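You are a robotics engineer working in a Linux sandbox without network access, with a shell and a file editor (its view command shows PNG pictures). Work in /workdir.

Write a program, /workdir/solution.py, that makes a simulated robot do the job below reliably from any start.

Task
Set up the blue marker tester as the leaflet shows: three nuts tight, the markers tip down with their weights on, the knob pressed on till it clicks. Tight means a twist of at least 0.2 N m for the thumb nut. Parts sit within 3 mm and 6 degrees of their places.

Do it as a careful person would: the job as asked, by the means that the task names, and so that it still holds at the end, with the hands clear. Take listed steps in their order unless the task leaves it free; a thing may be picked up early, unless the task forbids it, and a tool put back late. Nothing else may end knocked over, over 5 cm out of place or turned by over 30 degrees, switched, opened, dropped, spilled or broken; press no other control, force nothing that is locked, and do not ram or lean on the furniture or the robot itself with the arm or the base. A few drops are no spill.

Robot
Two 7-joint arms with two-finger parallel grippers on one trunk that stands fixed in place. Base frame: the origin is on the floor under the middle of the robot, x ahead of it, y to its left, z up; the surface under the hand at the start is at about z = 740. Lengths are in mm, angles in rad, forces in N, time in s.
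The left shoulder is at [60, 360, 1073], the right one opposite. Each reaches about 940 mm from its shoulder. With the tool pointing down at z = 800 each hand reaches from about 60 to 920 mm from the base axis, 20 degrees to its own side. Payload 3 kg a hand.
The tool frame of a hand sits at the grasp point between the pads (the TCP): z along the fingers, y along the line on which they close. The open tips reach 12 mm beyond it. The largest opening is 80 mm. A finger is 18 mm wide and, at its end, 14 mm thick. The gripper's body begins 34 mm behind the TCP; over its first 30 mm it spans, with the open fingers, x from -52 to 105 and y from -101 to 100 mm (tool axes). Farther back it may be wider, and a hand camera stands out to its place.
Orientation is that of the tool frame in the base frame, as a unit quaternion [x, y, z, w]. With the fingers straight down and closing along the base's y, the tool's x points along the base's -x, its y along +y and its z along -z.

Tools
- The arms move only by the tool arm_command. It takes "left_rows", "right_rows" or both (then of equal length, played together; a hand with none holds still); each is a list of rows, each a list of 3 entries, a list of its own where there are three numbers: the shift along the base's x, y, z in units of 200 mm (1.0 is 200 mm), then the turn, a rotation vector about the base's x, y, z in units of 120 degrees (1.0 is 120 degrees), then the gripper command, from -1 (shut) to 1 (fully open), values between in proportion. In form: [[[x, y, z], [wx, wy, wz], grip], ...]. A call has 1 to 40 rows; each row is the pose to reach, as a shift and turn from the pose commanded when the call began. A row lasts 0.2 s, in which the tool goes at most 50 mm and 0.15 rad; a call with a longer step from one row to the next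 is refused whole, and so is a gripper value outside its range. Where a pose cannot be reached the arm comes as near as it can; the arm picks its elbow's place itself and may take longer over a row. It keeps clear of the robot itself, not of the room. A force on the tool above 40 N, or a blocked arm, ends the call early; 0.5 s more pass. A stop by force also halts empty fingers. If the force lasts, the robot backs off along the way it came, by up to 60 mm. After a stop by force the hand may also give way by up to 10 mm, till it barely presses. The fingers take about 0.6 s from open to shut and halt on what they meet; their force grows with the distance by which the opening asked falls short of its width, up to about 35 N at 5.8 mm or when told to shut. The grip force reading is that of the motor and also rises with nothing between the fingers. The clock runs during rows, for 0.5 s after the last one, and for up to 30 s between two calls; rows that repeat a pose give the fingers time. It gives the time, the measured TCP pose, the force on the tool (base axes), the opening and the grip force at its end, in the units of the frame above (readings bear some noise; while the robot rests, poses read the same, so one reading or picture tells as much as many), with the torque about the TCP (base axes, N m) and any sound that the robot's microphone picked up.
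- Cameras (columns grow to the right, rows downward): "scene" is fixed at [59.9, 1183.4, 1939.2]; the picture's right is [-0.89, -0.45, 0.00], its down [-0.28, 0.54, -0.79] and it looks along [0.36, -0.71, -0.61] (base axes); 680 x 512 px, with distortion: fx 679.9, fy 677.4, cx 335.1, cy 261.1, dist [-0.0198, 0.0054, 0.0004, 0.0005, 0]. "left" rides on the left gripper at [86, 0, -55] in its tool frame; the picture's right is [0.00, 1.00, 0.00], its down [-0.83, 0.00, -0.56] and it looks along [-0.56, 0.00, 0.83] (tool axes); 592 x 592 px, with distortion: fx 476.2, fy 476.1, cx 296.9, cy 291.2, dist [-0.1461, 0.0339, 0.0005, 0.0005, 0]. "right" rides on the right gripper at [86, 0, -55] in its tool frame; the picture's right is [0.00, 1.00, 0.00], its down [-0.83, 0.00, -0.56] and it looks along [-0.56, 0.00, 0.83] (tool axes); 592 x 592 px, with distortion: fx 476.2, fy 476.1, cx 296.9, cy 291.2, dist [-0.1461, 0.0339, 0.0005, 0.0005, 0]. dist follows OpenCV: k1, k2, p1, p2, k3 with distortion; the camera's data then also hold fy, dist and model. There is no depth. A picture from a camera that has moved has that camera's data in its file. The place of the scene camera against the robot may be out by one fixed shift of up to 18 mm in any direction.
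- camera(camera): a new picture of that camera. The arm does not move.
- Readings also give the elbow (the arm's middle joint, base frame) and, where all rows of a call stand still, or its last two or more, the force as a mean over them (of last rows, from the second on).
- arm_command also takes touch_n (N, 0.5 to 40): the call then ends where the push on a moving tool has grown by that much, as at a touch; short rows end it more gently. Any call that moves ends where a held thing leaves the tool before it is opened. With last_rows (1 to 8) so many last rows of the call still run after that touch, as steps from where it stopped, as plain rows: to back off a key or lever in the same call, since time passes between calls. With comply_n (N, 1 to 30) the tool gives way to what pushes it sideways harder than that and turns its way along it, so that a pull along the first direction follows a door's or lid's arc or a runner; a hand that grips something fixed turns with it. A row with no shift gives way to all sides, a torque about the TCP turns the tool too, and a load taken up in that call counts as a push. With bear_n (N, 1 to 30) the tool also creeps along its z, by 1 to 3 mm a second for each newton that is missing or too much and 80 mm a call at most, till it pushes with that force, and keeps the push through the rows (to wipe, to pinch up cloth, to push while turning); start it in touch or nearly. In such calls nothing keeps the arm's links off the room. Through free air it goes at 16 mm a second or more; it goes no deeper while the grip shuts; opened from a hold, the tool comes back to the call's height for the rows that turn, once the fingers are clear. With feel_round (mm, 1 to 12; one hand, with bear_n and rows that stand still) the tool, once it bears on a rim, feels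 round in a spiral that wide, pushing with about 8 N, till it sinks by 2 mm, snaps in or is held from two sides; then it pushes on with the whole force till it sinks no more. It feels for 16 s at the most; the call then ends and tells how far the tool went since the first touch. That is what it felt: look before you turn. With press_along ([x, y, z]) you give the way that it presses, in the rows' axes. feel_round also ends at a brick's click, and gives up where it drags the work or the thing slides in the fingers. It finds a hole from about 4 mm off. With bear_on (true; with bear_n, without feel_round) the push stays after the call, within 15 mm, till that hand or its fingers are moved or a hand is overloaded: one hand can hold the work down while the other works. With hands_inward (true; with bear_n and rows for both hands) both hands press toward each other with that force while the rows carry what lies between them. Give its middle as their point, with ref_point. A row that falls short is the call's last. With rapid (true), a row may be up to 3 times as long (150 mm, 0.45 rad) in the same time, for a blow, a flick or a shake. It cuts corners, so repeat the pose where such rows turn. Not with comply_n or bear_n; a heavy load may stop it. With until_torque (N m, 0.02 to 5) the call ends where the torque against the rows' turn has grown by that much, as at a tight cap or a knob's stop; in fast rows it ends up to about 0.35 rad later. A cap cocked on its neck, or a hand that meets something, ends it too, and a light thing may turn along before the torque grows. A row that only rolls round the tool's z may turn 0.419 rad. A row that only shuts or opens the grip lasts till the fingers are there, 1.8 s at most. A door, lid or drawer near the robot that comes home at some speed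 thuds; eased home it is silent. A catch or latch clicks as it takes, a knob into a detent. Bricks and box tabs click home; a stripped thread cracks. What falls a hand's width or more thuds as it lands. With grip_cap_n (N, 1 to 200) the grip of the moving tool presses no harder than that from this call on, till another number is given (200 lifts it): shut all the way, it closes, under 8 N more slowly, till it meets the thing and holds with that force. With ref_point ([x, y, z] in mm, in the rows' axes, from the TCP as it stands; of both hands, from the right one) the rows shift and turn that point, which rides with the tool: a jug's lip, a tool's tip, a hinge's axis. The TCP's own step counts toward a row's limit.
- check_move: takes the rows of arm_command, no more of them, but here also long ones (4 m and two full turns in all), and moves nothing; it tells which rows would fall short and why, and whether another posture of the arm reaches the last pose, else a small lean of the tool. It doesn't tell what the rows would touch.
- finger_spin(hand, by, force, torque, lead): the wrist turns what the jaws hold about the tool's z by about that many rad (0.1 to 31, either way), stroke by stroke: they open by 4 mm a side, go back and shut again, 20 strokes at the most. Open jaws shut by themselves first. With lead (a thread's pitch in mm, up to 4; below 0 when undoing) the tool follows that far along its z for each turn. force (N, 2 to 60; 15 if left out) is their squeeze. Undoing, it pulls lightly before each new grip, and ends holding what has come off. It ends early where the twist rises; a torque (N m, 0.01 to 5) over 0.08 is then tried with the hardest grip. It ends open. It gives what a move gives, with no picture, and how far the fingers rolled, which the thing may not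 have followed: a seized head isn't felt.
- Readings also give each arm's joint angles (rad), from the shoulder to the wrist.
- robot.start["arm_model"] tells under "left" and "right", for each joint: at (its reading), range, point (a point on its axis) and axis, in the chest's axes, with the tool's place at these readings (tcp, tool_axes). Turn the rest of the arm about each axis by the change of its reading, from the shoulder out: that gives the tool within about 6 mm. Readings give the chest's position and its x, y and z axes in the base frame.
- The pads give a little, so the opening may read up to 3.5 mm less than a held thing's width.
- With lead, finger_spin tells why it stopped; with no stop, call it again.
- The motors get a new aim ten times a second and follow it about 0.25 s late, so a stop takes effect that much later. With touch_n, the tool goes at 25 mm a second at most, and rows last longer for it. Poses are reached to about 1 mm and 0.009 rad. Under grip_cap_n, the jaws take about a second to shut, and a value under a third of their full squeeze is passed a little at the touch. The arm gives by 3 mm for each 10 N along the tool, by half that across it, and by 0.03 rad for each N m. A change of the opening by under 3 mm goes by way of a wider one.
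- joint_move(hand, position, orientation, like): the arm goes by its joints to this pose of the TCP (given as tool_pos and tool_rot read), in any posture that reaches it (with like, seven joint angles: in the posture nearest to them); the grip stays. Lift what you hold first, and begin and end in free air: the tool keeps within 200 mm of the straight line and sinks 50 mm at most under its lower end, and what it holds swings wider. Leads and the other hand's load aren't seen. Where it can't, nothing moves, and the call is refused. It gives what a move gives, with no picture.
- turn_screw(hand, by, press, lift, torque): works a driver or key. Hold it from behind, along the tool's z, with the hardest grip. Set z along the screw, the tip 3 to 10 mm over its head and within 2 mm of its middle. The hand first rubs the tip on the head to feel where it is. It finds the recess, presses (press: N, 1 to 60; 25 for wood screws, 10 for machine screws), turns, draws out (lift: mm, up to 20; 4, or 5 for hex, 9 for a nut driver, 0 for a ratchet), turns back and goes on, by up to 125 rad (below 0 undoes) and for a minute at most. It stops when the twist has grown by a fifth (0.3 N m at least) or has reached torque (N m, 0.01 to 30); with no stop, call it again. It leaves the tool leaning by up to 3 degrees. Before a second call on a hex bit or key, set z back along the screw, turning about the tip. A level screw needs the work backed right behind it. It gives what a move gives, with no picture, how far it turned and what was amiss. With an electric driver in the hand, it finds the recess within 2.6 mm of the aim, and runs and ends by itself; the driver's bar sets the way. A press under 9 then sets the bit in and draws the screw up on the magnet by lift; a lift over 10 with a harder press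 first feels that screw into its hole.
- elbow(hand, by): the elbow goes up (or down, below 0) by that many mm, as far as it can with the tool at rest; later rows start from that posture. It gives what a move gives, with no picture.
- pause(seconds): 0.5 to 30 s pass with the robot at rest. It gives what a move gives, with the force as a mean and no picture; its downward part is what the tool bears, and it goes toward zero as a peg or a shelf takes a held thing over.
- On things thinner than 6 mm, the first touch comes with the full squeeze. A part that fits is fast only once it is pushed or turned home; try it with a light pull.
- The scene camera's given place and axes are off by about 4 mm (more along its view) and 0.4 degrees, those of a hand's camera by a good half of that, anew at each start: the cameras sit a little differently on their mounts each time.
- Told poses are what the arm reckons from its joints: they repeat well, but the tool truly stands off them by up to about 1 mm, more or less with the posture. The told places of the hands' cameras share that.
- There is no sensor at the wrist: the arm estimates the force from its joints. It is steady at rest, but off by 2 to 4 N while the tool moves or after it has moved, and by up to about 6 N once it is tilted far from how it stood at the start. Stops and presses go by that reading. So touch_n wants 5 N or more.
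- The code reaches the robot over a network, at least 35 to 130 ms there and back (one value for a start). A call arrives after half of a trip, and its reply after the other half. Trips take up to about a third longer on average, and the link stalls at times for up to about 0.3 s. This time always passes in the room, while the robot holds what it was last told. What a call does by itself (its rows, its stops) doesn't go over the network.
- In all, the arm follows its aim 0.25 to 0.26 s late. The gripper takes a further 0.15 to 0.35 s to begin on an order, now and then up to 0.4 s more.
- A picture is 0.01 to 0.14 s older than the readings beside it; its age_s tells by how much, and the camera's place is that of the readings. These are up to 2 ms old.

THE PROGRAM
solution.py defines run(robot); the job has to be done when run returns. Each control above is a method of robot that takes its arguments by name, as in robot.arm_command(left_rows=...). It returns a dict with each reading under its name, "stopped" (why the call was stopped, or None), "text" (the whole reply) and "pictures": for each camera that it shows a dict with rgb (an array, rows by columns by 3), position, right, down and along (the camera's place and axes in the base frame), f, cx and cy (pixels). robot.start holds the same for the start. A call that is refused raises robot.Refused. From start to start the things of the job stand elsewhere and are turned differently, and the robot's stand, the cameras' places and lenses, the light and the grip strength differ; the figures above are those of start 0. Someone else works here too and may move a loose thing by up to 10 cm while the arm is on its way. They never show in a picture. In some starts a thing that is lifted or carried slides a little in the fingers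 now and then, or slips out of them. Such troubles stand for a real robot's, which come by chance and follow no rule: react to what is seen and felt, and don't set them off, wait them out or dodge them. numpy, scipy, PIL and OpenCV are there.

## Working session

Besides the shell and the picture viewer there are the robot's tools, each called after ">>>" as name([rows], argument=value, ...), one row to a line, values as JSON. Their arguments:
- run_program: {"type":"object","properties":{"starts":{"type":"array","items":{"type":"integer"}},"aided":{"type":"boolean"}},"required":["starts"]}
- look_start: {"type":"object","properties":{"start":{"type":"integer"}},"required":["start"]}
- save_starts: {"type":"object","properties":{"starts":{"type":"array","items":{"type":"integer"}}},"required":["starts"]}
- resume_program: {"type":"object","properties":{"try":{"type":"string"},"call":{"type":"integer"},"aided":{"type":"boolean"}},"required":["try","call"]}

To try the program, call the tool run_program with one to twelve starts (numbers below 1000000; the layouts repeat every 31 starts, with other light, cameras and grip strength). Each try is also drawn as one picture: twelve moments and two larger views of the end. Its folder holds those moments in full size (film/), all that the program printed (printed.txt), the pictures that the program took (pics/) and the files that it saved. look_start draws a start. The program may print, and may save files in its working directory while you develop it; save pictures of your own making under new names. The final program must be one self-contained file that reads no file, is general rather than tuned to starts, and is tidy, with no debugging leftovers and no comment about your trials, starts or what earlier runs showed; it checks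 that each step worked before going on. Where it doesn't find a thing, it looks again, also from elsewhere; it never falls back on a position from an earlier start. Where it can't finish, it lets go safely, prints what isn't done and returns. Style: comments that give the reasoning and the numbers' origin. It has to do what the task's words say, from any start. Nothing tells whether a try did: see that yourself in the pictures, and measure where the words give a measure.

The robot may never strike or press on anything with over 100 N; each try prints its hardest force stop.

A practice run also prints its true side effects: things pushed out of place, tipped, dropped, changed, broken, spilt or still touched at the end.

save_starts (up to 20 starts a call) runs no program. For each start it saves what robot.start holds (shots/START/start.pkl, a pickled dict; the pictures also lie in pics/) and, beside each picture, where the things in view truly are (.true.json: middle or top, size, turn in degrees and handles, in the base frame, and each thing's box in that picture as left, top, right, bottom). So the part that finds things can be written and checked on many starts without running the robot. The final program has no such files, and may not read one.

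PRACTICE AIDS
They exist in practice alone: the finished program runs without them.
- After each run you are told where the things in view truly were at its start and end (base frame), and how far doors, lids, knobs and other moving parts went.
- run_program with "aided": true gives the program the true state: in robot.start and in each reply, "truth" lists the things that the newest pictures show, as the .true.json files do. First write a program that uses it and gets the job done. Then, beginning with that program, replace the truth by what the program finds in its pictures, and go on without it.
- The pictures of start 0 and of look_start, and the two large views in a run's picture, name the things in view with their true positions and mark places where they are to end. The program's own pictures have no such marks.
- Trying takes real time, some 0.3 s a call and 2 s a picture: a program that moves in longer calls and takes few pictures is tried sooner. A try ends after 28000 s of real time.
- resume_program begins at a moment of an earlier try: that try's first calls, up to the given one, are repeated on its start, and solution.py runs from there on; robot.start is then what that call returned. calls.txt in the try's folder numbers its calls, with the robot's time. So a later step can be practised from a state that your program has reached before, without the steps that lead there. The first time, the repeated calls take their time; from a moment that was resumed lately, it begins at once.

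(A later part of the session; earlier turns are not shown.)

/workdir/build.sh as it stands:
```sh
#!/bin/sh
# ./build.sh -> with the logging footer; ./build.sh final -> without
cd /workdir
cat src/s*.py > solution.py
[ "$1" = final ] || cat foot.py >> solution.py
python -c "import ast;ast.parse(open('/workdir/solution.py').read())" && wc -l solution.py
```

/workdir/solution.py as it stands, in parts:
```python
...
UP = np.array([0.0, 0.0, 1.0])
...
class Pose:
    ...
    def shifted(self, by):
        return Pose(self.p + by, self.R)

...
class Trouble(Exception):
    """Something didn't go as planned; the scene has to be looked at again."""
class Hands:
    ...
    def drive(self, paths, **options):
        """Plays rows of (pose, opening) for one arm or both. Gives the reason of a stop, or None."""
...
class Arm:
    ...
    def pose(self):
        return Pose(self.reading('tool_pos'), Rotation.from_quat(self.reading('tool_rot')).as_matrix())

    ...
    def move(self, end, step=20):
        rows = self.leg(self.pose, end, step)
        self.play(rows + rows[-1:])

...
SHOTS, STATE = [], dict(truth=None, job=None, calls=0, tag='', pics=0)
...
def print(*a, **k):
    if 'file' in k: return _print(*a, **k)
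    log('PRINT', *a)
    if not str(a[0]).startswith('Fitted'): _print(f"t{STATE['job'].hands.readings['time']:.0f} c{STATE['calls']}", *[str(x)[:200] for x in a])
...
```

```bash
cd /workdir; L=runs/040_start43/log.txt; grep -E "TAKE bush" $L | cut -c1-200; grep -E "c43[6-9] |c46[6-9] " $L | cut -c1-120; grep -A12 "c457\] take_stock" $L | cut -c1-70;  grep -h "slipped out" runs/03[6-8]*/log.txt runs/040*/log.txt | sed 's/.*the \([a-z]*\) slipped.*/\1/' | sort | uniq -c; grep -h -B1 "slipped out" runs/03[78]*/log.txt runs/040*/log.txt | grep "^      \." | awk '{print $4,$5,$6,$7,$8, $15,$16,$17,$18,$19,$20,$21}' | cut -c1-100
```

```text
[ 975.9 c381] TAKE bush [ 628.2 -111.9  755. ] T0.0 right price 1.9 pitch -6 at [ 0.   0.  15.9] open 42 pick [ 628.2 -111.9  770.9] lean 6 yaw 30 place [791.1  -0.4 874.9] lean 6 yaw 53
[1002.9 c397] TAKE bush [824.3 282.9 755. ] T0.0 left price 2.7 pitch -15 at [ 0.   0.  16.9] open 42 pick [824.3 282.9 771.9] lean 15 yaw 308 place [791.2 -40.4 875.9] lean 15 yaw 300
[1036.9 c414] TAKE bush [664.3 269.1 753.9] T90.0 left price 20.3 pitch 90 at [0. 0. 8.] open 42 pick [664.3 277.1 753.9] lean 0 yaw 270 place [522.3 213.7 753.9] lean 0 yaw 315
[1065.1 c429] TAKE bush [524.2 204.2 753.9] T90.0 right price 11.4 pitch -42 at [-2.8  0.  10.7] open 42 pick [516.6 211.8 756.7] lean 48 yaw 135 place [527.4 206.9 767.4] lean 34 yaw 60
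[1114.8 c459] TAKE bush [556.7 214.6 753.5] T89.9 right price 11.5 pitch -42 at [-2.8  0.   6.7] open 42 pick [551.4 218.7 756.3] lean 48 yaw 142 place [527.1 206.4 763.5] lean 34 yaw 60
[1182.6 c489] TAKE bush [574.5 238.  753.9] T90.0 left price 20.1 pitch 90 at [0. 0. 8.] open 42 pick [569.  243.8 753.9] lean 0 yaw 313 place [522.3 213.7 753.9] lean 0 yaw 315
[1236.3 c505] TAKE bush [523.4 202.9 753.9] T90.0 right price 11.4 pitch -42 at [-2.8  0.  10.7] open 42 pick [515.9 210.5 756.7] lean 48 yaw 135 place [519.4 198.9 767.4] lean 34 yaw 60
[1268.7 c519] TAKE bush [518.7 197.8 755. ] T0.0 right price 0.9 pitch 0 at [ 0.  0. 15.] open 42 pick [518.7 197.8 770. ] lean 0 yaw 97 place [791.2 -80.4 874. ] lean 0 yaw 68
      . 1083.4 c436 r n1  p[517.6, 212.4, 756.8] F[0.2, 1.8, 0.4] T[-0.15, 0.04, -0.23] w27.3 g22 e1036  
      . 1084.9 c437 r n4  p[517.9, 212.0, 775.2] F[-1.2, -0.6, 0.9] T[0.01, -0.16, -0.03] w27.3 g22 e1048  
      . 1088.0 c438 r n19  p[525.0, 207.7, 787.9] F[0.5, 0.2, 0.8] T[-0.08, 0.02, -0.16] w0.0 g18 e1137 stopped in row 1
      . 1089.2 c439 r n1  p[524.2, 208.4, 787.4] F[-0.1, 0.4, 1.0] T[-0.11, 0.1, -0.07] w10.9 g0 e1137  
      . 1151.1 c466 r n1  p[551.2, 219.3, 756.7] F[0.0, 0.6, 2.9] T[-0.06, 0.2, -0.29] w27.3 g22 e1031  
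      . 1152.5 c467 r n4  p[550.9, 219.4, 775.3] F[-1.6, 1.0, 0.2] T[-0.04, -0.21, -0.19] w27.3 g22 e1043  
      . 1156.2 c468 r n19  p[534.6, 208.6, 788.1] F[-0.7, 0.5, 1.6] T[-0.14, -0.03, -0.09] w0.0 g17 e1159 stopped in row
      . 1157.2 c469 r n1  p[533.6, 209.4, 787.7] F[0.8, 0.5, 2.1] T[-0.14, 0.11, -0.01] w10.9 g0 e1159  
      1 bar
      3 bush
      2 disc
      1 knob
      4 nut
      1 pillar
      8 weight
r n20 p[659.9, 23.9, 892.0] w0.0 g23 e1257 stopped in row 9
r n20 p[668.7, 9.6, 901.7] w0.0 g24 e1246 stopped in row 10
r n17 p[614.1, 86.3, 830.1] w0.0 g20 e1216 stopped in row 7
r n17 p[733.3, -150.5, 994.4] w0.0 g21 e1294 stopped in row 12
r n18 p[578.2, -164.4, 897.7] w0.0 g20 e1312 stopped in row 9
l n31 p[645.3, 214.8, 882.4] w0.0 g27 e1326 stopped in row 18
r n15 p[636.4, -50.4, 875.0] w0.0 g27 e1208 stopped in row 7
r n18 p[682.6, -45.0, 919.5] w0.0 g26 e1216 stopped in row 10
r n27 p[734.0, -56.3, 968.0] w0.0 g34 e1252 stopped in row 17
r n17 p[608.4, -60.8, 869.2] w0.0 g34 e1155 stopped in row 7
r n16 p[490.4, -100.4, 785.1] w0.0 g35 e1120 stopped in row 15
r n21 p[724.7, -335.3, 889.2] w0.0 g30 e1276 stopped in row 8
r n4 p[465.3, -252.9, 771.7] w0.0 g26 e1339    
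l n4 p[620.2, 336.1, 771.9] w0.0 g16 e1291    
r n17 p[711.9, -25.6, 873.3] w0.0 g17 e1198 stopped in row 12
r n19 p[525.0, 207.7, 787.9] w0.0 g18 e1137 stopped in row 13
r n19 p[534.6, 208.6, 788.1] w0.0 g17 e1159 stopped in row 15
r n13 p[705.3, -87.3, 900.5] w0.0 g22 e1274 stopped in row 10
r n18 p[589.4, 53.2, 840.5] w0.0 g23 e1229 stopped in row 9
r n4 p[729.2, -357.5, 777.0] w0.0 g16 e1237    
```

```bash
cd /workdir; cat > inject.py <<'EOF'

# ================================================================ DEV: practice drops, to test the recovery
_play = Arm.play
def _dropping(arm, rows, **options):
    rng = STATE.setdefault('rng', np.random.default_rng(int(arm.hands.robot.start['pictures']['scene']['rgb'].sum())))
    if arm.thing and not options and len(rows) > 11 and all(o == 0 for _, o in rows) and np.linalg.norm(rows[-1][0].p - rows[0][0].p) > 60 and rng.random() < DROP:
        k = int(rng.integers(len(rows) // 3, len(rows) - 2))
        print('DROP', arm.thing.kind.name, rows[min(k + 1, len(rows) - 1)][0].p.round())
        arm.hands.drive({arm: rows[:k] + [(p, arm.width + 10) for p, _ in rows[k:k + 4]]})
        name, arm.thing = arm.thing.kind.name, None
        arm.move(arm.pose.shifted(15 * UP))
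        raise Trouble(f'the {name} was dropped')
    return _play(arm, rows, **options)
Arm.play, DROP = _dropping, 0.13
EOF
./build.sh; cat inject.py >> solution.py; cat /tmp/h_new.txt | cut -c1-260
```

```text
2484 solution.py
0: |8s| Rring:r31/8 (r90/0) (r112/6) (r225/0) Rbush:l0/1 Rweight:l-10/3 16s
2: Rbush:r0/0 Rbar:r0/2 |7s| (r90/0) (r225/0) (r225/0) 12s
1: Rweight:r0/0 Rbar:l0/2 |19s| (r90/0) (l225/0) nut:r-15/17 (r218/0) Rbush:l-133/33 Rbush:l-42/11 39s
```

>>> run_program(starts=[126,128,129,130,131,132,134,135,137,141,143,144], aided=true)

```text
start 126: the program ran to its end; ended at 1688 s after 553 calls; force stops 0; side effects: none; picture: runs/041_start126/film.png
truly, at the start (base frame, mm): thrust ring middle [597.0, -195.0, 745.0], turned -85.0 degrees; test disc middle [724.0, -423.0, 750.0], turned 173.0 degrees; pillar middle [734.0, 15.0, 785.0], turned -91.0 degrees; pillar middle [734.0, -31.0, 785.0], turned -91.0 degrees; bridge bar middle [458.0, -334.0, 745.0], turned 113.0 degrees; guide bush middle [609.0, -12.0, 765.0], turned -49.0 degrees; test marker middle [784.0, -33.0, 820.0], turned -91.0 degrees; load weight middle [426.0, -129.0, 754.0], turned -37.0 degrees; guide bush middle [439.0, -327.0, 765.0], turned 134.0 degrees; test marker middle [783.0, -79.0, 820.0], turned -91.0 degrees; load weight middle [512.0, -12.0, 754.0], turned -163.0 degrees; guide bush middle [617.0, 112.0, 755.0], turned 50.0 degrees; test marker middle [783.0, 14.0, 820.0], turned -91.0 degrees; load weight middle [546.0, -376.0, 754.0], turned -8.0 degrees; thumb nut middle [560.0, -304.0, 747.0], turned -150.0 degrees; thumb nut middle [494.0, -194.0, 747.0], turned 170.0 degrees
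truly, at the end (base frame, mm): test disc middle [700.0, -240.0, 800.0], turned -163.0 degrees; pillar middle [749.0, -34.0, 759.0], turned 169.0 degrees; pillar middle [703.0, -79.0, 759.0], turned -145.0 degrees; bridge bar middle [458.0, -334.0, 745.0], turned 113.0 degrees; guide bush middle [609.0, -12.0, 765.0], turned -49.0 degrees; test marker middle [784.0, -33.0, 820.0], turned -91.0 degrees; load weight middle [426.0, -129.0, 754.0], turned -37.0 degrees; guide bush middle [484.0, -45.0, 755.0], turned -92.0 degrees; test marker middle [783.0, -80.0, 820.0], turned -91.0 degrees; load weight middle [473.0, 24.0, 754.0], turned -156.0 degrees; guide bush middle [617.0, 112.0, 755.0], turned 50.0 degrees; test marker middle [783.0, 14.0, 820.0], turned -91.0 degrees; load weight middle [546.0, -376.0, 754.0], turned -8.0 degrees; thumb nut middle [700.0, -240.0, 817.0], turned -166.0 degrees; thumb nut middle [494.0, -194.0, 747.0], turned 170.0 degrees; thumb nut middle [543.0, -174.0, 747.0], turned -33.0 degrees
t50 c28 DROP bush [ 496. -104.  791.]
t55 c30 Looking again: the bush was dropped.
t146 c57 DROP knob [ 642. -323.  822.]
t153 c59 Looking again: the knob was dropped.
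t631 c198 Looking again: no grasp suits the knob.
t730 c235 RAKE knob [ 496.7 -110.8  751.8]
t1216 c397 DROP pillar [ 741. -137.  950.]
t1222 c399 Looking again: the pillar was dropped.
t1300 c426 DROP pillar [739. -91. 919.]
t1305 c428 Looking again: the pillar was dropped.
t1332 c447 Looking again: no way to get at the pillar.
t1399 c467 Looking again: no way to get at the pillar.
t1498 c489 Looking again: the right arm fell short of its aim by 101 mm.
t1554 c510 Looking again: the right arm fell short of its aim by 99 mm.
t1624 c531 Looking again: the right arm fell short of its aim by 145 mm.
t1682 c552 Looking again: the right arm fell short of its aim by 124 mm.
t1688 c553 Not done: the left pillar, the right pillar, the bar, the left nut, the right nut, the left bush, the middle bush, the right bush, the black marker, the blue marker, the red marker, the left weight, t

start 128: the program ran to its end; ended at 1532 s after 552 calls; force stops 0; side effects: none; picture: runs/041_start128/film.png
truly, at the start (base frame, mm): thrust ring middle [939.0, 262.0, 745.0], turned 51.0 degrees; test disc middle [679.0, -231.0, 750.0], turned 72.0 degrees; pillar middle [720.0, 266.0, 785.0], turned -90.0 degrees; pillar middle [720.0, 220.0, 785.0], turned -90.0 degrees; bridge bar middle [541.0, 7.0, 745.0], turned -90.0 degrees; guide bush middle [549.0, 182.0, 765.0], turned -121.0 degrees; test marker middle [770.0, 218.0, 820.0], turned -90.0 degrees; load weight middle [606.0, 100.0, 754.0], turned 146.0 degrees; guide bush middle [723.0, 158.0, 765.0], turned 28.0 degrees; test marker middle [770.0, 172.0, 820.0], turned -90.0 degrees; load weight middle [424.0, 49.0, 754.0], turned 10.0 degrees; guide bush middle [404.0, 129.0, 755.0], turned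 -73.0 degrees; test marker middle [768.0, 266.0, 820.0], turned -90.0 degrees; load weight middle [486.0, 51.0, 754.0], turned -48.0 degrees; thumb nut middle [437.0, 242.0, 747.0], turned 89.0 degrees; thumb nut middle [605.0, 47.0, 747.0], turned -34.0 degrees
truly, at the end (base frame, mm): test disc middle [700.0, 10.0, 800.0], turned -154.0 degrees; pillar middle [742.0, -78.0, 815.0], turned -134.0 degrees; pillar middle [742.0, 98.0, 815.0], turned -16.0 degrees; bridge bar middle [742.0, 11.0, 855.0], turned -90.0 degrees; guide bush middle [742.0, 11.0, 859.0], turned -136.0 degrees; test marker middle [743.0, 50.0, 862.0], turned -29.0 degrees; load weight middle [744.0, 49.0, 928.0], turned 4.0 degrees; guide bush middle [743.0, 50.0, 859.0], turned -15.0 degrees; test marker middle [741.0, 11.0, 862.0], turned -143.0 degrees; load weight middle [740.0, -28.0, 928.0], turned -48.0 degrees; guide bush middle [742.0, -29.0, 859.0], turned -102.0 degrees; test marker middle [741.0, -29.0, 862.0], turned -122.0 degrees; load weight middle [741.0, 13.0, 928.0], turned -25.0 degrees; thumb nut middle [742.0, -78.0, 868.0], turned 117.0 degrees; thumb nut middle [700.0, 10.0, 817.0], turned 14.0 degrees; thumb nut middle [742.0, 98.0, 867.0], turned -121.0 degrees
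t25 c20 RAKE ring [938.  263.4 745. ]
t261 c91 DROP ring [661.   7. 845.]
t266 c93 Looking again: the ring was dropped.
t760 c249 DROP nut [742.  99. 919.]
t766 c251 Looking again: the nut was dropped.
t1198 c396 G c +0.0 +0.3
t1351 c471 G c +0.2 +0.3 | t -0.4 +0.4 | t -0.1 +0.3 | t -0.3 +0.5
t1468 c527 G c +0.2 +0.3 | t -0.4 +0.4 w +1.6 -1.7 =2.4 | t -0.2 +0.4 w -1.6 +2.0 =2.6 | t -0.1 +0.4 w +0.8 -2.9 =3.0
t1525 c551 G c +0.2 +0.3 | t -0.4 +0.5 w +1.7 -1.7 =2.4 | t +0.0 +0.3 w -1.3 +2.1 =2.5 | t +0.1 +0.2 w -1.9 +1.2 =2.3
t1532 c552 The tester is set up.

start 129: the program ran to its end; ended at 1743 s after 640 calls; force stops 0; side effects: none; picture: runs/041_start129/film.png
truly, at the start (base frame, mm): thrust ring middle [566.0, -205.0, 745.0], turned -77.0 degrees; test disc middle [669.0, -393.0, 750.0], turned 173.0 degrees; pillar middle [720.0, 66.0, 785.0], turned -90.0 degrees; pillar middle [720.0, 20.0, 785.0], turned -90.0 degrees; bridge bar middle [430.0, -155.0, 745.0], turned -105.0 degrees; guide bush middle [798.0, -188.0, 755.0], turned -80.0 degrees; test marker middle [770.0, 18.0, 820.0], turned -90.0 degrees; load weight middle [531.0, -128.0, 754.0], turned 88.0 degrees; guide bush middle [573.0, 151.0, 755.0], turned 129.0 degrees; test marker middle [770.0, -28.0, 820.0], turned -90.0 degrees; load weight middle [641.0, -14.0, 764.0], turned 38.0 degrees; guide bush middle [501.0, -6.0, 755.0], turned -13.0 degrees; test marker middle [768.0, 66.0, 820.0], turned -90.0 degrees; load weight middle [631.0, 131.0, 754.0], turned 14.0 degrees; thumb nut middle [714.0, 152.0, 747.0], turned -52.0 degrees; thumb nut middle [430.0, -97.0, 757.0], turned -5.0 degrees
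truly, at the end (base frame, mm): test disc middle [700.0, -190.0, 800.0], turned -165.0 degrees; pillar middle [742.0, -278.0, 815.0], turned -120.0 degrees; pillar middle [742.0, -102.0, 815.0], turned -38.0 degrees; bridge bar middle [742.0, -190.0, 855.0], turned -90.0 degrees; guide bush middle [743.0, -149.0, 859.0], turned -19.0 degrees; test marker middle [743.0, -150.0, 862.0], turned -112.0 degrees; load weight middle [531.0, -128.0, 754.0], turned 88.0 degrees; guide bush middle [742.0, -230.0, 859.0], turned 99.0 degrees; test marker middle [742.0, -190.0, 862.0], turned -70.0 degrees; load weight middle [641.0, -14.0, 764.0], turned 38.0 degrees; guide bush middle [742.0, -190.0, 859.0], turned -30.0 degrees; test marker middle [798.0, 115.0, 748.0], turned -91.0 degrees; load weight middle [631.0, 131.0, 754.0], turned 14.0 degrees; thumb nut middle [742.0, -278.0, 867.0], turned 91.0 degrees; thumb nut middle [700.0, -190.0, 817.0], turned -49.0 degrees; thumb nut middle [742.0, -102.0, 867.0], turned -25.0 degrees
t24 c20 RAKE nut [873.8  82.  747.5]
t93 c39 DROP marker [717. 115. 930.]
t114 c41 Looking again: the marker was dropped.
t599 c221 Looking again: the nut is not where it was.
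t1118 c399 G c +0.5 +0.2
t1173 c427 DROP marker [ 742. -190. 1075.]
t1178 c429 Looking again: the marker was dropped.
t1250 c455 G c +0.6 +0.4 | t +0.9 +0.6
t1259 c459 Looking again: the marker is not where it was.
t1340 c485 G c +0.6 +0.4 | t +0.9 +0.4
t1340 c485 Looking again: no marker is to be seen.
t1404 c511 G c +0.6 +0.3 | t +0.9 +0.4
t1414 c515 Looking again: the marker is not where it was.
t1476 c541 G c +0.5 +0.3 | t +0.8 +0.5
t1501 c549 Looking again: the marker is not where it was.
t1584 c577 G c +0.6 +0.3 | t +1.0 +0.5
t1584 c577 Looking again: no marker is to be seen.
t1644 c603 G c +0.6 +0.3 | t +0.9 +0.4
t1663 c611 Looking again: the marker is not where it was.
t1738 c639 G c +0.6 +0.3 | t +1.0 +0.4
t1738 c639 Looking again: no marker is to be seen.
t1743 c640 Not done: the blue marker, the red marker, the left weight, the middle weight, the right weight.

start 130: the program ran to its end; ended at 966 s after 333 calls; force stops 0; side effects: none; picture: runs/041_start130/film.png
truly, at the start (base frame, mm): thrust ring middle [627.0, 2.0, 752.0], turned -111.0 degrees; test disc middle [715.0, -320.0, 750.0], turned 21.0 degrees; pillar middle [770.0, 166.0, 785.0], turned -90.0 degrees; pillar middle [770.0, 120.0, 785.0], turned -90.0 degrees; bridge bar middle [599.0, -75.0, 745.0], turned -93.0 degrees; guide bush middle [486.0, 3.0, 755.0], turned 37.0 degrees; test marker middle [820.0, 122.0, 820.0], turned -90.0 degrees; load weight middle [723.0, 39.0, 760.0], turned -90.0 degrees; guide bush middle [729.0, 240.0, 755.0], turned -40.0 degrees; test marker middle [820.0, 74.0, 820.0], turned -90.0 degrees; load weight middle [532.0, 99.0, 754.0], turned 142.0 degrees; guide bush middle [556.0, 70.0, 753.0], turned -87.0 degrees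; test marker middle [819.0, 167.0, 820.0], turned -90.0 degrees; load weight middle [514.0, -89.0, 754.0], turned 168.0 degrees; thumb nut middle [679.0, 277.0, 747.0], turned -11.0 degrees; thumb nut middle [580.0, 157.0, 753.0], turned 87.0 degrees
truly, at the end (base frame, mm): test disc middle [750.0, -89.0, 800.0], turned 50.0 degrees; pillar middle [858.0, -137.0, 749.0], turned -172.0 degrees; pillar middle [792.0, -1.0, 815.0], turned -30.0 degrees; bridge bar middle [488.0, -239.0, 745.0], turned -45.0 degrees; test marker middle [820.0, 122.0, 820.0], turned -90.0 degrees; load weight middle [723.0, 39.0, 760.0], turned -90.0 degrees; guide bush middle [729.0, 240.0, 755.0], turned -40.0 degrees; test marker middle [820.0, 74.0, 820.0], turned -90.0 degrees; load weight middle [495.0, 232.0, 754.0], turned 142.0 degrees; guide bush middle [537.0, 70.0, 755.0], turned 142.0 degrees; test marker middle [819.0, 167.0, 820.0], turned -90.0 degrees; thumb nut middle [679.0, 277.0, 747.0], turned -11.0 degrees; thumb nut middle [580.0, 157.0, 753.0], turned 87.0 degrees; thumb nut middle [750.0, -90.0, 817.0], turned 80.0 degrees; speed knob middle [692.0, -172.0, 789.0], turned 38.0 degrees; ink core middle [640.0, -454.0, 794.0], turned -90.0 degrees
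t505 c190 DROP pillar [ 790. -162. 1003.]
t512 c192 Looking again: the pillar was dropped.
t538 c211 Looking again: no way to get at the pillar.
t608 c231 Looking again: no way to get at the pillar.
t675 c251 Looking again: no way to get at the pillar.
t741 c271 Looking again: no way to get at the pillar.
t793 c291 Looking again: no way to get at the pillar.
t856 c311 Looking again: no way to get at the pillar.
t922 c331 Looking again: no way to get at the pillar.
t966 c333 Not done: the right pillar, the bar, the left nut, the right nut, the left bush, the middle bush, the right bush, the black marker, the blue marker, the red marker, the left weight, the middle weight,

start 131: the program did not end by itself; ended at 25 s after 20 calls; force stops 0; side effects: none; picture: runs/041_start131/film.png
truly, at the start (base frame, mm): thrust ring middle [599.0, 84.0, 755.0], turned 105.0 degrees; test disc middle [628.0, -305.0, 750.0], turned 69.0 degrees; pillar middle [720.0, 166.0, 785.0], turned -90.0 degrees; pillar middle [720.0, 120.0, 785.0], turned -90.0 degrees; bridge bar middle [560.0, -90.0, 745.0], turned -90.0 degrees; guide bush middle [442.0, 5.0, 755.0], turned -76.0 degrees; test marker middle [770.0, 118.0, 820.0], turned -90.0 degrees; load weight middle [582.0, 253.0, 754.0], turned -93.0 degrees; guide bush middle [714.0, 260.0, 755.0], turned -168.0 degrees; test marker middle [770.0, 72.0, 820.0], turned -90.0 degrees; load weight middle [858.0, 186.0, 754.0], turned 74.0 degrees; guide bush middle [794.0, 37.0, 755.0], turned -22.0 degrees; test marker middle [768.0, 166.0, 820.0], turned -90.0 degrees; load weight middle [602.0, -154.0, 754.0], turned 140.0 degrees; thumb nut middle [488.0, -116.0, 747.0], turned -174.0 degrees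; thumb nut middle [593.0, -65.0, 747.0], turned 2.0 degrees
truly, at the end (base frame, mm): thrust ring middle [599.0, 84.0, 755.0], turned 105.0 degrees; test disc middle [628.0, -305.0, 750.0], turned 69.0 degrees; pillar middle [720.0, 166.0, 785.0], turned -90.0 degrees; pillar middle [720.0, 120.0, 785.0], turned -90.0 degrees; bridge bar middle [560.0, -90.0, 745.0], turned -90.0 degrees; guide bush middle [442.0, 5.0, 755.0], turned -76.0 degrees; test marker middle [770.0, 118.0, 820.0], turned -90.0 degrees; load weight middle [582.0, 253.0, 754.0], turned -93.0 degrees; guide bush middle [714.0, 260.0, 755.0], turned -168.0 degrees; test marker middle [770.0, 72.0, 820.0], turned -90.0 degrees; load weight middle [858.0, 186.0, 754.0], turned 74.0 degrees; guide bush middle [794.0, 37.0, 755.0], turned -22.0 degrees; test marker middle [768.0, 166.0, 820.0], turned -90.0 degrees; load weight middle [602.0, -154.0, 754.0], turned 140.0 degrees; thumb nut middle [488.0, -116.0, 747.0], turned -174.0 degrees; thumb nut middle [593.0, -65.0, 747.0], turned 2.0 degrees

start 132: the program ran to its end; ended at 1180 s after 380 calls; force stops 0; side effects: none; picture: runs/041_start132/film.png
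truly, at the start (base frame, mm): thrust ring middle [482.0, 135.0, 745.0], turned -179.0 degrees; test disc middle [728.0, -324.0, 750.0], turned -98.0 degrees; pillar middle [720.0, 166.0, 785.0], turned -90.0 degrees; pillar middle [720.0, 120.0, 785.0], turned -90.0 degrees; bridge bar middle [568.0, -126.0, 745.0], turned -82.0 degrees; guide bush middle [723.0, 38.0, 755.0], turned -175.0 degrees; test marker middle [770.0, 118.0, 820.0], turned -90.0 degrees; load weight middle [650.0, 65.0, 764.0], turned 168.0 degrees; guide bush middle [516.0, 26.0, 755.0], turned 104.0 degrees; test marker middle [770.0, 72.0, 820.0], turned -90.0 degrees; load weight middle [643.0, 240.0, 754.0], turned -154.0 degrees; guide bush middle [419.0, -59.0, 755.0], turned -177.0 degrees; test marker middle [768.0, 166.0, 820.0], turned -90.0 degrees; load weight middle [831.0, 206.0, 754.0], turned 114.0 degrees; thumb nut middle [560.0, -98.0, 757.0], turned 177.0 degrees; thumb nut middle [723.0, 300.0, 747.0], turned -78.0 degrees
truly, at the end (base frame, mm): test disc middle [700.0, -90.0, 800.0], turned -77.0 degrees; pillar middle [742.0, -178.0, 815.0], turned 128.0 degrees; pillar middle [742.0, -2.0, 815.0], turned -13.0 degrees; bridge bar middle [742.0, -90.0, 855.0], turned -90.0 degrees; guide bush middle [448.0, 48.0, 755.0], turned -172.0 degrees; test marker middle [770.0, 118.0, 820.0], turned -90.0 degrees; load weight middle [650.0, 65.0, 764.0], turned 168.0 degrees; guide bush middle [516.0, 26.0, 755.0], turned 104.0 degrees; test marker middle [770.0, 72.0, 820.0], turned -91.0 degrees; load weight middle [643.0, 240.0, 754.0], turned -154.0 degrees; guide bush middle [419.0, -59.0, 755.0], turned -177.0 degrees; test marker middle [768.0, 166.0, 820.0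], turned -90.0 degrees; load weight middle [831.0, 206.0, 754.0], turned 114.0 degrees; thumb nut middle [700.0, -90.0, 817.0], turned 145.0 degrees; thumb nut middle [723.0, 300.0, 747.0], turned -78.0 degrees; thumb nut middle [484.0, -164.0, 747.0], turned 50.0 degrees
t99 c47 RAKE bush [723.5  38.2 755. ]
t409 c144 DROP nut [700. -90. 854.]
t414 c146 Looking again: the nut was dropped.
t726 c237 DROP bar [742. -90. 902.]
t732 c239 Looking again: the bar was dropped.
t759 c258 Looking again: no bar is to be seen.
t827 c278 Looking again: no bar is to be seen.
t882 c298 Looking again: no bar is to be seen.
t951 c318 Looking again: no bar is to be seen.
t1004 c338 Looking again: no bar is to be seen.
t1068 c358 Looking again: no bar is to be seen.
t1136 c378 Looking again: no bar is to be seen.
t1180 c380 Not done: the bar, the left nut, the right nut, the left bush, the middle bush, the right bush, the black marker, the blue marker, the red marker, the left weight, the middle weight, the right weight.

start 134: the program ran to its end; ended at 1617 s after 583 calls; force stops 0; side effects: none; picture: runs/041_start134/film.png
truly, at the start (base frame, mm): thrust ring middle [628.0, -46.0, 745.0], turned 167.0 degrees; test disc middle [738.0, -322.0, 750.0], turned -142.0 degrees; pillar middle [770.0, 116.0, 785.0], turned -90.0 degrees; pillar middle [770.0, 70.0, 785.0], turned -90.0 degrees; bridge bar middle [517.0, -242.0, 745.0], turned -61.0 degrees; guide bush middle [529.0, -49.0, 755.0], turned -102.0 degrees; test marker middle [820.0, 68.0, 820.0], turned -90.0 degrees; load weight middle [844.0, 206.0, 754.0], turned -18.0 degrees; guide bush middle [729.0, 204.0, 755.0], turned -79.0 degrees; test marker middle [820.0, 22.0, 820.0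], turned -90.0 degrees; load weight middle [432.0, 8.0, 754.0], turned -76.0 degrees; guide bush middle [652.0, 194.0, 755.0], turned -151.0 degrees; test marker middle [818.0, 116.0, 820.0], turned -90.0 degrees; load weight middle [502.0, -317.0, 753.0], turned 133.0 degrees; thumb nut middle [552.0, 224.0, 747.0], turned 106.0 degrees; thumb nut middle [497.0, 36.0, 747.0], turned 79.0 degrees
truly, at the end (base frame, mm): test disc middle [750.0, -140.0, 800.0], turned -135.0 degrees; pillar middle [792.0, -228.0, 815.0], turned -89.0 degrees; pillar middle [792.0, -52.0, 815.0], turned -113.0 degrees; bridge bar middle [792.0, -139.0, 855.0], turned -90.0 degrees; guide bush middle [792.0, -99.0, 859.0], turned -110.0 degrees; test marker middle [792.0, -100.0, 862.0], turned -87.0 degrees; load weight middle [844.0, 206.0, 754.0], turned -18.0 degrees; guide bush middle [792.0, -180.0, 859.0], turned -102.0 degrees; test marker middle [820.0, 22.0, 820.0], turned -90.0 degrees; guide bush middle [792.0, -140.0, 859.0], turned -101.0 degrees; test marker middle [820.0, 116.0, 820.0], turned -90.0 degrees; load weight middle [502.0, -317.0, 753.0], turned 133.0 degrees; thumb nut middle [792.0, -228.0, 867.0], turned 36.0 degrees; thumb nut middle [792.0, -52.0, 867.0], turned 36.0 degrees; thumb nut middle [750.0, -140.0, 817.0], turned 21.0 degrees; speed knob middle [692.0, -222.0, 789.0], turned -37.0 degrees
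t96 c43 DROP ring [ 750. -139.  890.]
t102 c45 Looking again: the ring was dropped.
t190 c72 DROP ring [ 749. -140.  889.]
t195 c74 Looking again: the ring was dropped.
t1024 c374 G c +0.3 +0.4
t1046 c382 DROP marker [ 792. -100. 1010.]
t1052 c384 Looking again: the marker was dropped.
t1125 c410 G c +0.4 +0.5
t1136 c415 Looking again: the marker is not where it was.
t1213 c441 G c +0.4 +0.5
t1213 c441 Looking again: no marker is to be seen.
t1293 c467 G c +0.5 +0.5
t1293 c467 Looking again: no marker is to be seen.
t1376 c493 G c +0.5 +0.5
t1376 c493 Looking again: no marker is to be seen.
t1455 c519 G c +0.5 +0.5
t1455 c519 Looking again: no marker is to be seen.
t1510 c545 G c +0.5 +0.5
t1530 c554 Looking again: the marker is not where it was.
t1610 c582 G c +0.5 +0.5
t1610 c582 Looking again: no marker is to be seen.
t1617 c583 Not done: the black marker, the blue marker, the red marker, the left weight, the middle weight, the right weight.

start 135: the program ran to its end; ended at 734 s after 249 calls; force stops 0; side effects: none; picture: runs/041_start135/film.png
truly, at the start (base frame, mm): thrust ring middle [856.0, 108.0, 745.0], turned -22.0 degrees; test disc middle [714.0, -442.0, 750.0], turned -95.0 degrees; pillar middle [720.0, 66.0, 785.0], turned -90.0 degrees; pillar middle [720.0, 20.0, 785.0], turned -90.0 degrees; bridge bar middle [560.0, -190.0, 745.0], turned -90.0 degrees; guide bush middle [650.0, 36.0, 765.0], turned 137.0 degrees; test marker middle [770.0, 18.0, 820.0], turned -90.0 degrees; load weight middle [546.0, 26.0, 764.0], turned -153.0 degrees; guide bush middle [502.0, -305.0, 755.0], turned 109.0 degrees; test marker middle [770.0, -28.0, 820.0], turned -90.0 degrees; load weight middle [799.0, 194.0, 754.0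], turned -46.0 degrees; guide bush middle [500.0, -119.0, 755.0], turned 142.0 degrees; test marker middle [768.0, 66.0, 820.0], turned -90.0 degrees; load weight middle [602.0, -154.0, 754.0], turned -53.0 degrees; thumb nut middle [440.0, -129.0, 747.0], turned 1.0 degrees; thumb nut middle [487.0, -176.0, 747.0], turned 178.0 degrees
truly, at the end (base frame, mm): thrust ring middle [700.0, -190.0, 785.0], turned 17.0 degrees; test disc middle [715.0, -222.0, 816.0], turned 43.0 degrees; pillar middle [720.0, 66.0, 785.0], turned -90.0 degrees; pillar middle [720.0, 20.0, 785.0], turned -90.0 degrees; bridge bar middle [440.0, 128.0, 745.0], turned -135.0 degrees; guide bush middle [650.0, 36.0, 765.0], turned 137.0 degrees; test marker middle [770.0, 18.0, 820.0], turned -90.0 degrees; load weight middle [546.0, 26.0, 764.0], turned -153.0 degrees; guide bush middle [502.0, -305.0, 755.0], turned 109.0 degrees; test marker middle [770.0, -28.0, 820.0], turned -90.0 degrees; load weight middle [799.0, 194.0, 754.0], turned -46.0 degrees; guide bush middle [500.0, -119.0, 755.0], turned 142.0 degrees; test marker middle [768.0, 66.0, 820.0], turned -89.0 degrees; load weight middle [602.0, -154.0, 754.0], turned -53.0 degrees; thumb nut middle [440.0, -129.0, 747.0], turned 1.0 degrees; thumb nut middle [487.0, -176.0, 747.0], turned 178.0 degrees
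t24 c20 RAKE ring [855.6 107.9 745. ]
t302 c106 DROP disc [ 701. -206.  922.]
t309 c108 Looking again: the disc was dropped.
t340 c127 Looking again: no disc is to be seen.
t413 c147 Looking again: no disc is to be seen.
t483 c167 Looking again: no disc is to be seen.
t552 c187 Looking again: no disc is to be seen.
t598 c207 Looking again: no disc is to be seen.
t645 c227 Looking again: no disc is to be seen.
t706 c247 Looking again: no disc is to be seen.
t734 c249 Not done: the disc, the nut on the spindle, the left pillar, the right pillar, the bar, the left nut, the right nut, the left bush, the middle bush, the right bush, the black marker, the blue marker,

start 137: the program ran to its end; ended at 2671 s after 957 calls; force stops 0; side effects: none; picture: runs/041_start137/film.png
truly, at the start (base frame, mm): thrust ring middle [482.0, -5.0, 745.0], turned 91.0 degrees; test disc middle [704.0, -371.0, 750.0], turned -93.0 degrees; pillar middle [720.0, 116.0, 785.0], turned -90.0 degrees; pillar middle [720.0, 70.0, 785.0], turned -90.0 degrees; bridge bar middle [560.0, -140.0, 745.0], turned -90.0 degrees; guide bush middle [897.0, 115.0, 755.0], turned -56.0 degrees; test marker middle [770.0, 69.0, 820.0], turned -90.0 degrees; load weight middle [604.0, -58.0, 754.0], turned 102.0 degrees; guide bush middle [574.0, -114.0, 765.0], turned 51.0 degrees; test marker middle [770.0, 23.0, 820.0], turned -90.0 degrees; load weight middle [548.0, 66.0, 764.0], turned 121.0 degrees; guide bush middle [707.0, -10.0, 761.0], turned 29.0 degrees; test marker middle [768.0, 116.0, 820.0], turned -90.0 degrees; load weight middle [668.0, 199.0, 754.0], turned 135.0 degrees; thumb nut middle [485.0, -87.0, 747.0], turned -21.0 degrees; thumb nut middle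 [585.0, -298.0, 747.0], turned -162.0 degrees
truly, at the end (base frame, mm): test disc middle [700.0, -140.0, 800.0], turned -79.0 degrees; pillar middle [742.0, -228.0, 815.0], turned 0.0 degrees; pillar middle [742.0, -52.0, 815.0], turned -134.0 degrees; bridge bar middle [742.0, -139.0, 855.0], turned -90.0 degrees; guide bush middle [742.0, -179.0, 859.0], turned -33.0 degrees; test marker middle [773.0, 128.0, 768.0], turned 10.0 degrees; load weight middle [604.0, -58.0, 754.0], turned 102.0 degrees; guide bush middle [741.0, -99.0, 859.0], turned 158.0 degrees; test marker middle [808.0, 35.0, 821.0], turned -120.0 degrees; load weight middle [574.0, 45.0, 753.0], turned 90.0 degrees; guide bush middle [742.0, -140.0, 859.0], turned -93.0 degrees; test marker middle [819.0, 406.0, 748.0], turned -58.0 degrees; load weight middle [646.0, 217.0, 754.0], turned 136.0 degrees; thumb nut middle [742.0, -52.0, 867.0], turned -60.0 degrees; thumb nut middle [700.0, -140.0, 817.0], turned -165.0 degrees; thumb nut middle [742.0, -228.0, 867.0], turned 60.0 degrees
t128 c61 RAKE bush [707.4  -9.5 757.8]
t389 c123 RAKE bush [898.1 115.8 755. ]
t451 c140 DROP marker [788. 124. 940.]
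t464 c142 Looking again: the marker was dropped.
t547 c169 DROP knob [ 642. -222.  847.]
t554 c171 Looking again: the knob was dropped.
t580 c190 Looking again: no way to get at the marker.
t646 c210 Looking again: no way to get at the marker.
t1422 c468 DROP bush [ 704. -108.  901.]
t1426 c470 Looking again: the bush was dropped.
t1451 c489 Looking again: no way to get at the marker.
t1517 c509 Looking again: no way to get at the marker.
t1576 c529 Looking again: no way to get at the marker.
t1706 c578 DROP bush [782. -48. 920.]
t1711 c580 Looking again: the bush was dropped.
t1737 c599 RAKE bush [819.2   5.2 754.9]
t1779 c602 RAKE bush [819.2   5.2 754.9]
t1885 c639 Looking again: the bush is not where it was.
t1926 c663 RAKE bush [810.4 124.  754.9]
t1998 c682 DROP marker [778.  75. 925.]
t2007 c684 Looking again: the marker was dropped.
t2034 c703 Looking again: no way to get at the marker.
t2261 c791 DROP bush [686. -77. 897.]
t2266 c793 Looking again: the bush was dropped.
t2291 c812 Looking again: no way to get at the marker.
t2349 c832 Looking again: no way to get at the marker.
t2395 c852 Looking again: no way to get at the marker.
t2500 c895 G c -0.0 +0.5
t2583 c926 Looking again: the black marker doesn't go home.
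t2590 c929 Looking again: the place meant for the marker is taken.
t2599 c932 Looking again: the place meant for the marker is taken.
t2608 c935 Looking again: the place meant for the marker is taken.
t2617 c938 Looking again: the place meant for the marker is taken.
t2626 c941 Looking again: the place meant for the marker is taken.
t2635 c944 Looking again: the place meant for the marker is taken.
t2644 c947 Looking again: the place meant for the marker is taken.
t2671 c957 Not done: the black marker, the blue marker, the red marker, the left weight, the middle weight, the right weight.

start 141: the program ran to its end; ended at 2172 s after 767 calls; force stops 0; side effects: none; picture: runs/041_start141/film.png
truly, at the start (base frame, mm): thrust ring middle [592.0, 224.0, 745.0], turned -50.0 degrees; test disc middle [707.0, -376.0, 750.0], turned 87.0 degrees; pillar middle [720.0, 116.0, 785.0], turned -90.0 degrees; pillar middle [720.0, 70.0, 785.0], turned -90.0 degrees; bridge bar middle [554.0, -256.0, 745.0], turned -93.0 degrees; guide bush middle [647.0, 190.0, 755.0], turned -52.0 degrees; test marker middle [770.0, 70.0, 820.0], turned -90.0 degrees; load weight middle [469.0, -119.0, 754.0], turned -62.0 degrees; guide bush middle [513.0, 159.0, 755.0], turned 180.0 degrees; test marker middle [770.0, 24.0, 820.0], turned -90.0 degrees; load weight middle [527.0, -44.0, 754.0], turned 49.0 degrees; guide bush middle [567.0, -266.0, 765.0], turned -19.0 degrees; test marker middle [768.0, 116.0, 820.0], turned -90.0 degrees; load weight middle [703.0, -13.0, 760.0], turned -156.0 degrees; thumb nut middle [460.0, 37.0, 747.0], turned -146.0 degrees; thumb nut middle [427.0, -54.0, 747.0], turned -67.0 degrees
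truly, at the end (base frame, mm): test disc middle [700.0, -140.0, 800.0], turned 96.0 degrees; pillar middle [742.0, -228.0, 815.0], turned 179.0 degrees; pillar middle [742.0, -52.0, 815.0], turned -61.0 degrees; bridge bar middle [742.0, -140.0, 855.0], turned -90.0 degrees; guide bush middle [742.0, -100.0, 859.0], turned -38.0 degrees; test marker middle [742.0, -101.0, 862.0], turned -79.0 degrees; load weight middle [469.0, -119.0, 754.0], turned -62.0 degrees; guide bush middle [742.0, -140.0, 859.0], turned 149.0 degrees; test marker middle [692.0, 27.0, 758.0], turned 136.0 degrees; load weight middle [523.0, -46.0, 754.0], turned 52.0 degrees; guide bush middle [742.0, -180.0, 859.0], turned -110.0 degrees; test marker middle [772.0, 117.0, 820.0], turned -91.0 degrees; load weight middle [514.0, -15.0, 753.0], turned 29.0 degrees; thumb nut middle [742.0, -228.0, 867.0], turned 160.0 degrees; thumb nut middle [742.0, -52.0, 867.0], turned -107.0 degrees; thumb nut middle [700.0, -140.0, 817.0], turned 67.0 degrees
t50 c28 DROP bush [456. 112. 791.]
t56 c30 Looking again: the bush was dropped.
t90 c49 RAKE weight [704.1 -13.6 759.1]
t180 c70 DROP marker [752.  26. 936.]
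t198 c72 Looking again: the marker was dropped.
t286 c99 Looking again: the fingers met something at the weight.
t403 c143 DROP ring [ 701. -140.  909.]
t409 c145 Looking again: the ring was dropped.
t492 c172 Looking again: the fingers met something at the weight.
t522 c191 RAKE weight [685.2 -11.5 758.6]
t819 c272 Looking again: the weight slipped out of the left hand.
t1678 c573 G c +0.1 +0.4
t1730 c602 Looking again: the marker is not where it was.
t1759 c621 Looking again: no way to get at the marker.
t1827 c641 Looking again: no way to get at the marker.
t1890 c661 Looking again: no way to get at the marker.
t1977 c688 G c -0.0 +0.5 | t +0.1 +0.9
t1977 c688 Looking again: no way to get at the marker.
t2038 c714 G c +0.0 +0.5 | t +0.1 +0.9
t2038 c714 Looking again: no way to get at the marker.
t2099 c740 G c +0.0 +0.6 | t +0.0 +1.0
t2099 c740 Looking again: no way to get at the marker.
t2161 c766 G c -0.0 +0.6 | t +0.1 +0.9
t2161 c766 Looking again: no way to get at the marker.
t2172 c767 Not done: the blue marker, the red marker, the left weight, the middle weight, the right weight.

start 143: the program ran to its end; ended at 1201 s after 412 calls; force stops 0; side effects: none; picture: runs/041_start143/film.png
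truly, at the start (base frame, mm): thrust ring middle [536.0, 98.0, 745.0], turned 175.0 degrees; test disc middle [665.0, -387.0, 750.0], turned -179.0 degrees; pillar middle [770.0, 116.0, 785.0], turned -90.0 degrees; pillar middle [770.0, 70.0, 785.0], turned -90.0 degrees; bridge bar middle [622.0, -197.0, 745.0], turned -81.0 degrees; guide bush middle [528.0, -88.0, 755.0], turned -128.0 degrees; test marker middle [820.0, 68.0, 820.0], turned -90.0 degrees; load weight middle [847.0, -22.0, 754.0], turned 168.0 degrees; guide bush middle [642.0, -140.0, 755.0], turned 176.0 degrees; test marker middle [820.0, 22.0, 820.0], turned -90.0 degrees; load weight middle [833.0, 231.0, 754.0], turned -150.0 degrees; guide bush middle [620.0, 100.0, 765.0], turned 107.0 degrees; test marker middle [818.0, 116.0, 820.0], turned -90.0 degrees; load weight middle [882.0, 150.0, 754.0], turned 145.0 degrees; thumb nut middle [668.0, 148.0, 752.0], turned -64.0 degrees; thumb nut middle [664.0, -286.0, 752.0], turned 171.0 degrees
truly, at the end (base frame, mm): test disc middle [750.0, -140.0, 800.0], turned -67.0 degrees; pillar middle [792.0, -227.0, 815.0], turned -45.0 degrees; pillar middle [792.0, -52.0, 815.0], turned -29.0 degrees; bridge bar middle [755.0, -35.0, 788.0], turned -65.0 degrees; guide bush middle [528.0, -88.0, 755.0], turned -128.0 degrees; test marker middle [820.0, 68.0, 820.0], turned -90.0 degrees; guide bush middle [643.0, -140.0, 755.0], turned 174.0 degrees; test marker middle [820.0, 22.0, 820.0], turned -90.0 degrees; load weight middle [833.0, 231.0, 754.0], turned -150.0 degrees; guide bush middle [620.0, 100.0, 765.0], turned 107.0 degrees; test marker middle [818.0, 116.0, 820.0], turned -90.0 degrees; load weight middle [882.0, 150.0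, 754.0], turned 145.0 degrees; thumb nut middle [668.0, 148.0, 752.0], turned -64.0 degrees; thumb nut middle [550.0, -292.0, 747.0], turned 48.0 degrees; thumb nut middle [750.0, -140.0, 817.0], turned -91.0 degrees; speed knob middle [692.0, -222.0, 789.0], turned -30.0 degrees
t54 c30 DROP nut [ 565. -267.  798.]
t59 c32 Looking again: the nut was dropped.
t156 c65 RAKE weight [846.6 -22.6 754. ]
t762 c269 DROP bar [ 792. -140.  914.]
t766 c271 Looking again: the bar was dropped.
t792 c290 Looking again: no bar is to be seen.
t858 c310 Looking again: no bar is to be seen.
t920 c330 Looking again: no bar is to be seen.
t987 c350 Looking again: no bar is to be seen.
t1052 c370 Looking again: no bar is to be seen.
t1118 c390 Looking again: no bar is to be seen.
t1174 c410 Looking again: no bar is to be seen.
t1201 c412 Not done: the bar, the left nut, the right nut, the left bush, the middle bush, the right bush, the black marker, the blue marker, the red marker, the left weight, the middle weight, the right weight.

start 144: the program ran to its end; ended at 1539 s after 585 calls; force stops 0; side effects: none; picture: runs/041_start144/film.png
truly, at the start (base frame, mm): thrust ring middle [628.0, -35.0, 752.0], turned 66.0 degrees; test disc middle [686.0, -373.0, 750.0], turned 102.0 degrees; pillar middle [770.0, 116.0, 785.0], turned -90.0 degrees; pillar middle [770.0, 70.0, 785.0], turned -90.0 degrees; bridge bar middle [610.0, -140.0, 745.0], turned -90.0 degrees; guide bush middle [505.0, -154.0, 755.0], turned -66.0 degrees; test marker middle [820.0, 68.0, 820.0], turned -90.0 degrees; load weight middle [509.0, 108.0, 754.0], turned 81.0 degrees; guide bush middle [767.0, 246.0, 755.0], turned 150.0 degrees; test marker middle [820.0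, 22.0, 820.0], turned -90.0 degrees; load weight middle [597.0, -194.0, 764.0], turned 143.0 degrees; guide bush middle [526.0, -228.0, 755.0], turned -30.0 degrees; test marker middle [818.0, 116.0, 820.0], turned -90.0 degrees; load weight middle [562.0, -130.0, 753.0], turned -90.0 degrees; thumb nut middle [787.0, 167.0, 747.0], turned -135.0 degrees; thumb nut middle [705.0, 202.0, 747.0], turned 148.0 degrees
truly, at the end (base frame, mm): test disc middle [750.0, -140.0, 800.0], turned 117.0 degrees; pillar middle [792.0, -228.0, 815.0], turned 169.0 degrees; pillar middle [792.0, -52.0, 815.0], turned -60.0 degrees; bridge bar middle [792.0, -139.0, 855.0], turned -90.0 degrees; guide bush middle [792.0, -140.0, 859.0], turned -66.0 degrees; test marker middle [792.0, -100.0, 862.0], turned -36.0 degrees; load weight middle [792.0, -101.0, 928.0], turned 63.0 degrees; guide bush middle [792.0, -180.0, 859.0], turned 7.0 degrees; test marker middle [792.0, -141.0, 862.0], turned -68.0 degrees; load weight middle [792.0, -182.0, 928.0], turned -138.0 degrees; guide bush middle [792.0, -100.0, 859.0], turned -22.0 degrees; test marker middle [792.0, -181.0, 862.0], turned -60.0 degrees; load weight middle [792.0, -142.0, 928.0], turned -9.0 degrees; thumb nut middle [792.0, -52.0, 867.0], turned -116.0 degrees; thumb nut middle [792.0, -228.0, 867.0], turned 93.0 degrees; thumb nut middle [750.0, -140.0, 817.0], turned -117.0 degrees
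t51 c29 Looking again: the weight slipped out of the right hand.
t147 c60 DROP ring [553.  27. 785.]
t153 c62 Looking again: the ring was dropped.
t1104 c407 G c +0.2 +0.7
t1245 c472 G c +0.2 +0.7 | t -0.4 +0.7 | t +0.2 +0.5 | t -0.2 +0.8
t1258 c476 Looking again: the weight is not where it was.
t1337 c502 G c +0.1 +0.7 | t -0.4 +0.6 | t +0.1 +0.4 | t -0.3 +0.9
t1532 c584 G c +0.1 +0.7 | t -0.4 +0.8 w -0.4 -0.8 =0.9 | t +0.1 +0.4 w -0.5 -2.3 =2.4 | t -0.3 +0.8 w +0.3 -2.0 =2.1
t1539 c585 The tester is set up.
```

```bash
cd /workdir; ls -la runs/041_start131; tail -5 runs/041_start131/printed.txt; tail -8 runs/041_start131/log.txt | cut -c1-200; tail -3 runs/041_start131/calls.txt; free -m; wc -l /tmp/h_new.txt; grep -cE "FAIL|STUCK|\[X" /tmp/h_new.txt; grep -E "FAIL|STUCK|\[X|^7:|Error" /tmp/h_new.txt | cut -c1-400; dmesg 2>/dev/null | tail -3
```

```text
total 1100
drwxr-xr-x   4 agent agent   4096 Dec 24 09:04 .
drwxr-xr-x 138 agent agent   4096 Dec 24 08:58 ..
-rw-r--r--   1 agent agent    366 Jan  1  1970 calls.txt
drwxr-xr-x   2 agent agent   4096 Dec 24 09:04 film
-rw-r--r--   1 agent agent 968513 Jan  1  1970 film.png
-rw-r--r--   1 agent agent   1744 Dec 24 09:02 log.txt
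drwxr-xr-x   2 agent agent   4096 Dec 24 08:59 pics
-rw-r--r--   1 agent agent      0 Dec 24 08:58 printed.txt
-rw-r--r--   1 agent agent 129575 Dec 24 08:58 solution.py
[  24.8 c20] true_mount: [ 85.5   1.5 -55.1] 0.87 (1.8s)
[  24.8 c20] true_mount: [ 85.3  -2.5 -52.7] 0.86 (1.6s)
[  24.8 c20] refit: pillar [723.4  75.9 785. ] T0.3 score 0.03 (0.1s)
[  24.8 c20] refit: pillar [720.2 120.  785. ] T0.1 score 0.57 (0.1s)
[  24.8 c20] refit: pillar [720.4 165.9 785. ] T0.1 score 0.66 (0.1s)
[  24.8 c20] refit: marker [770.2  72.1 820. ] T1.4 score 0.48 (0.9s)
[  24.8 c20] refit: marker [770.2 118.4 820. ] T2.2 score 0.43 (1.2s)
[  24.8 c20] refit: marker [768.4 166.  820. ] T1.1 score 0.45 (1.0s)
18 24.8 s arm_command
19 24.9 s camera
20 25.0 s camera
               total        used        free      shared  buff/cache   available
Mem:            3984         384        3392          13         449        3600
Swap:              0           0           0
8 /tmp/h_new.txt
0
7: Rbar:l0/5 <bush [795.  38.] l37/8 1s 781,34@37 701,34@37 621,34@37 21s> Rbush:l3/1 |62s| (l90/0) (l225/0) (r225/0) 75s
```

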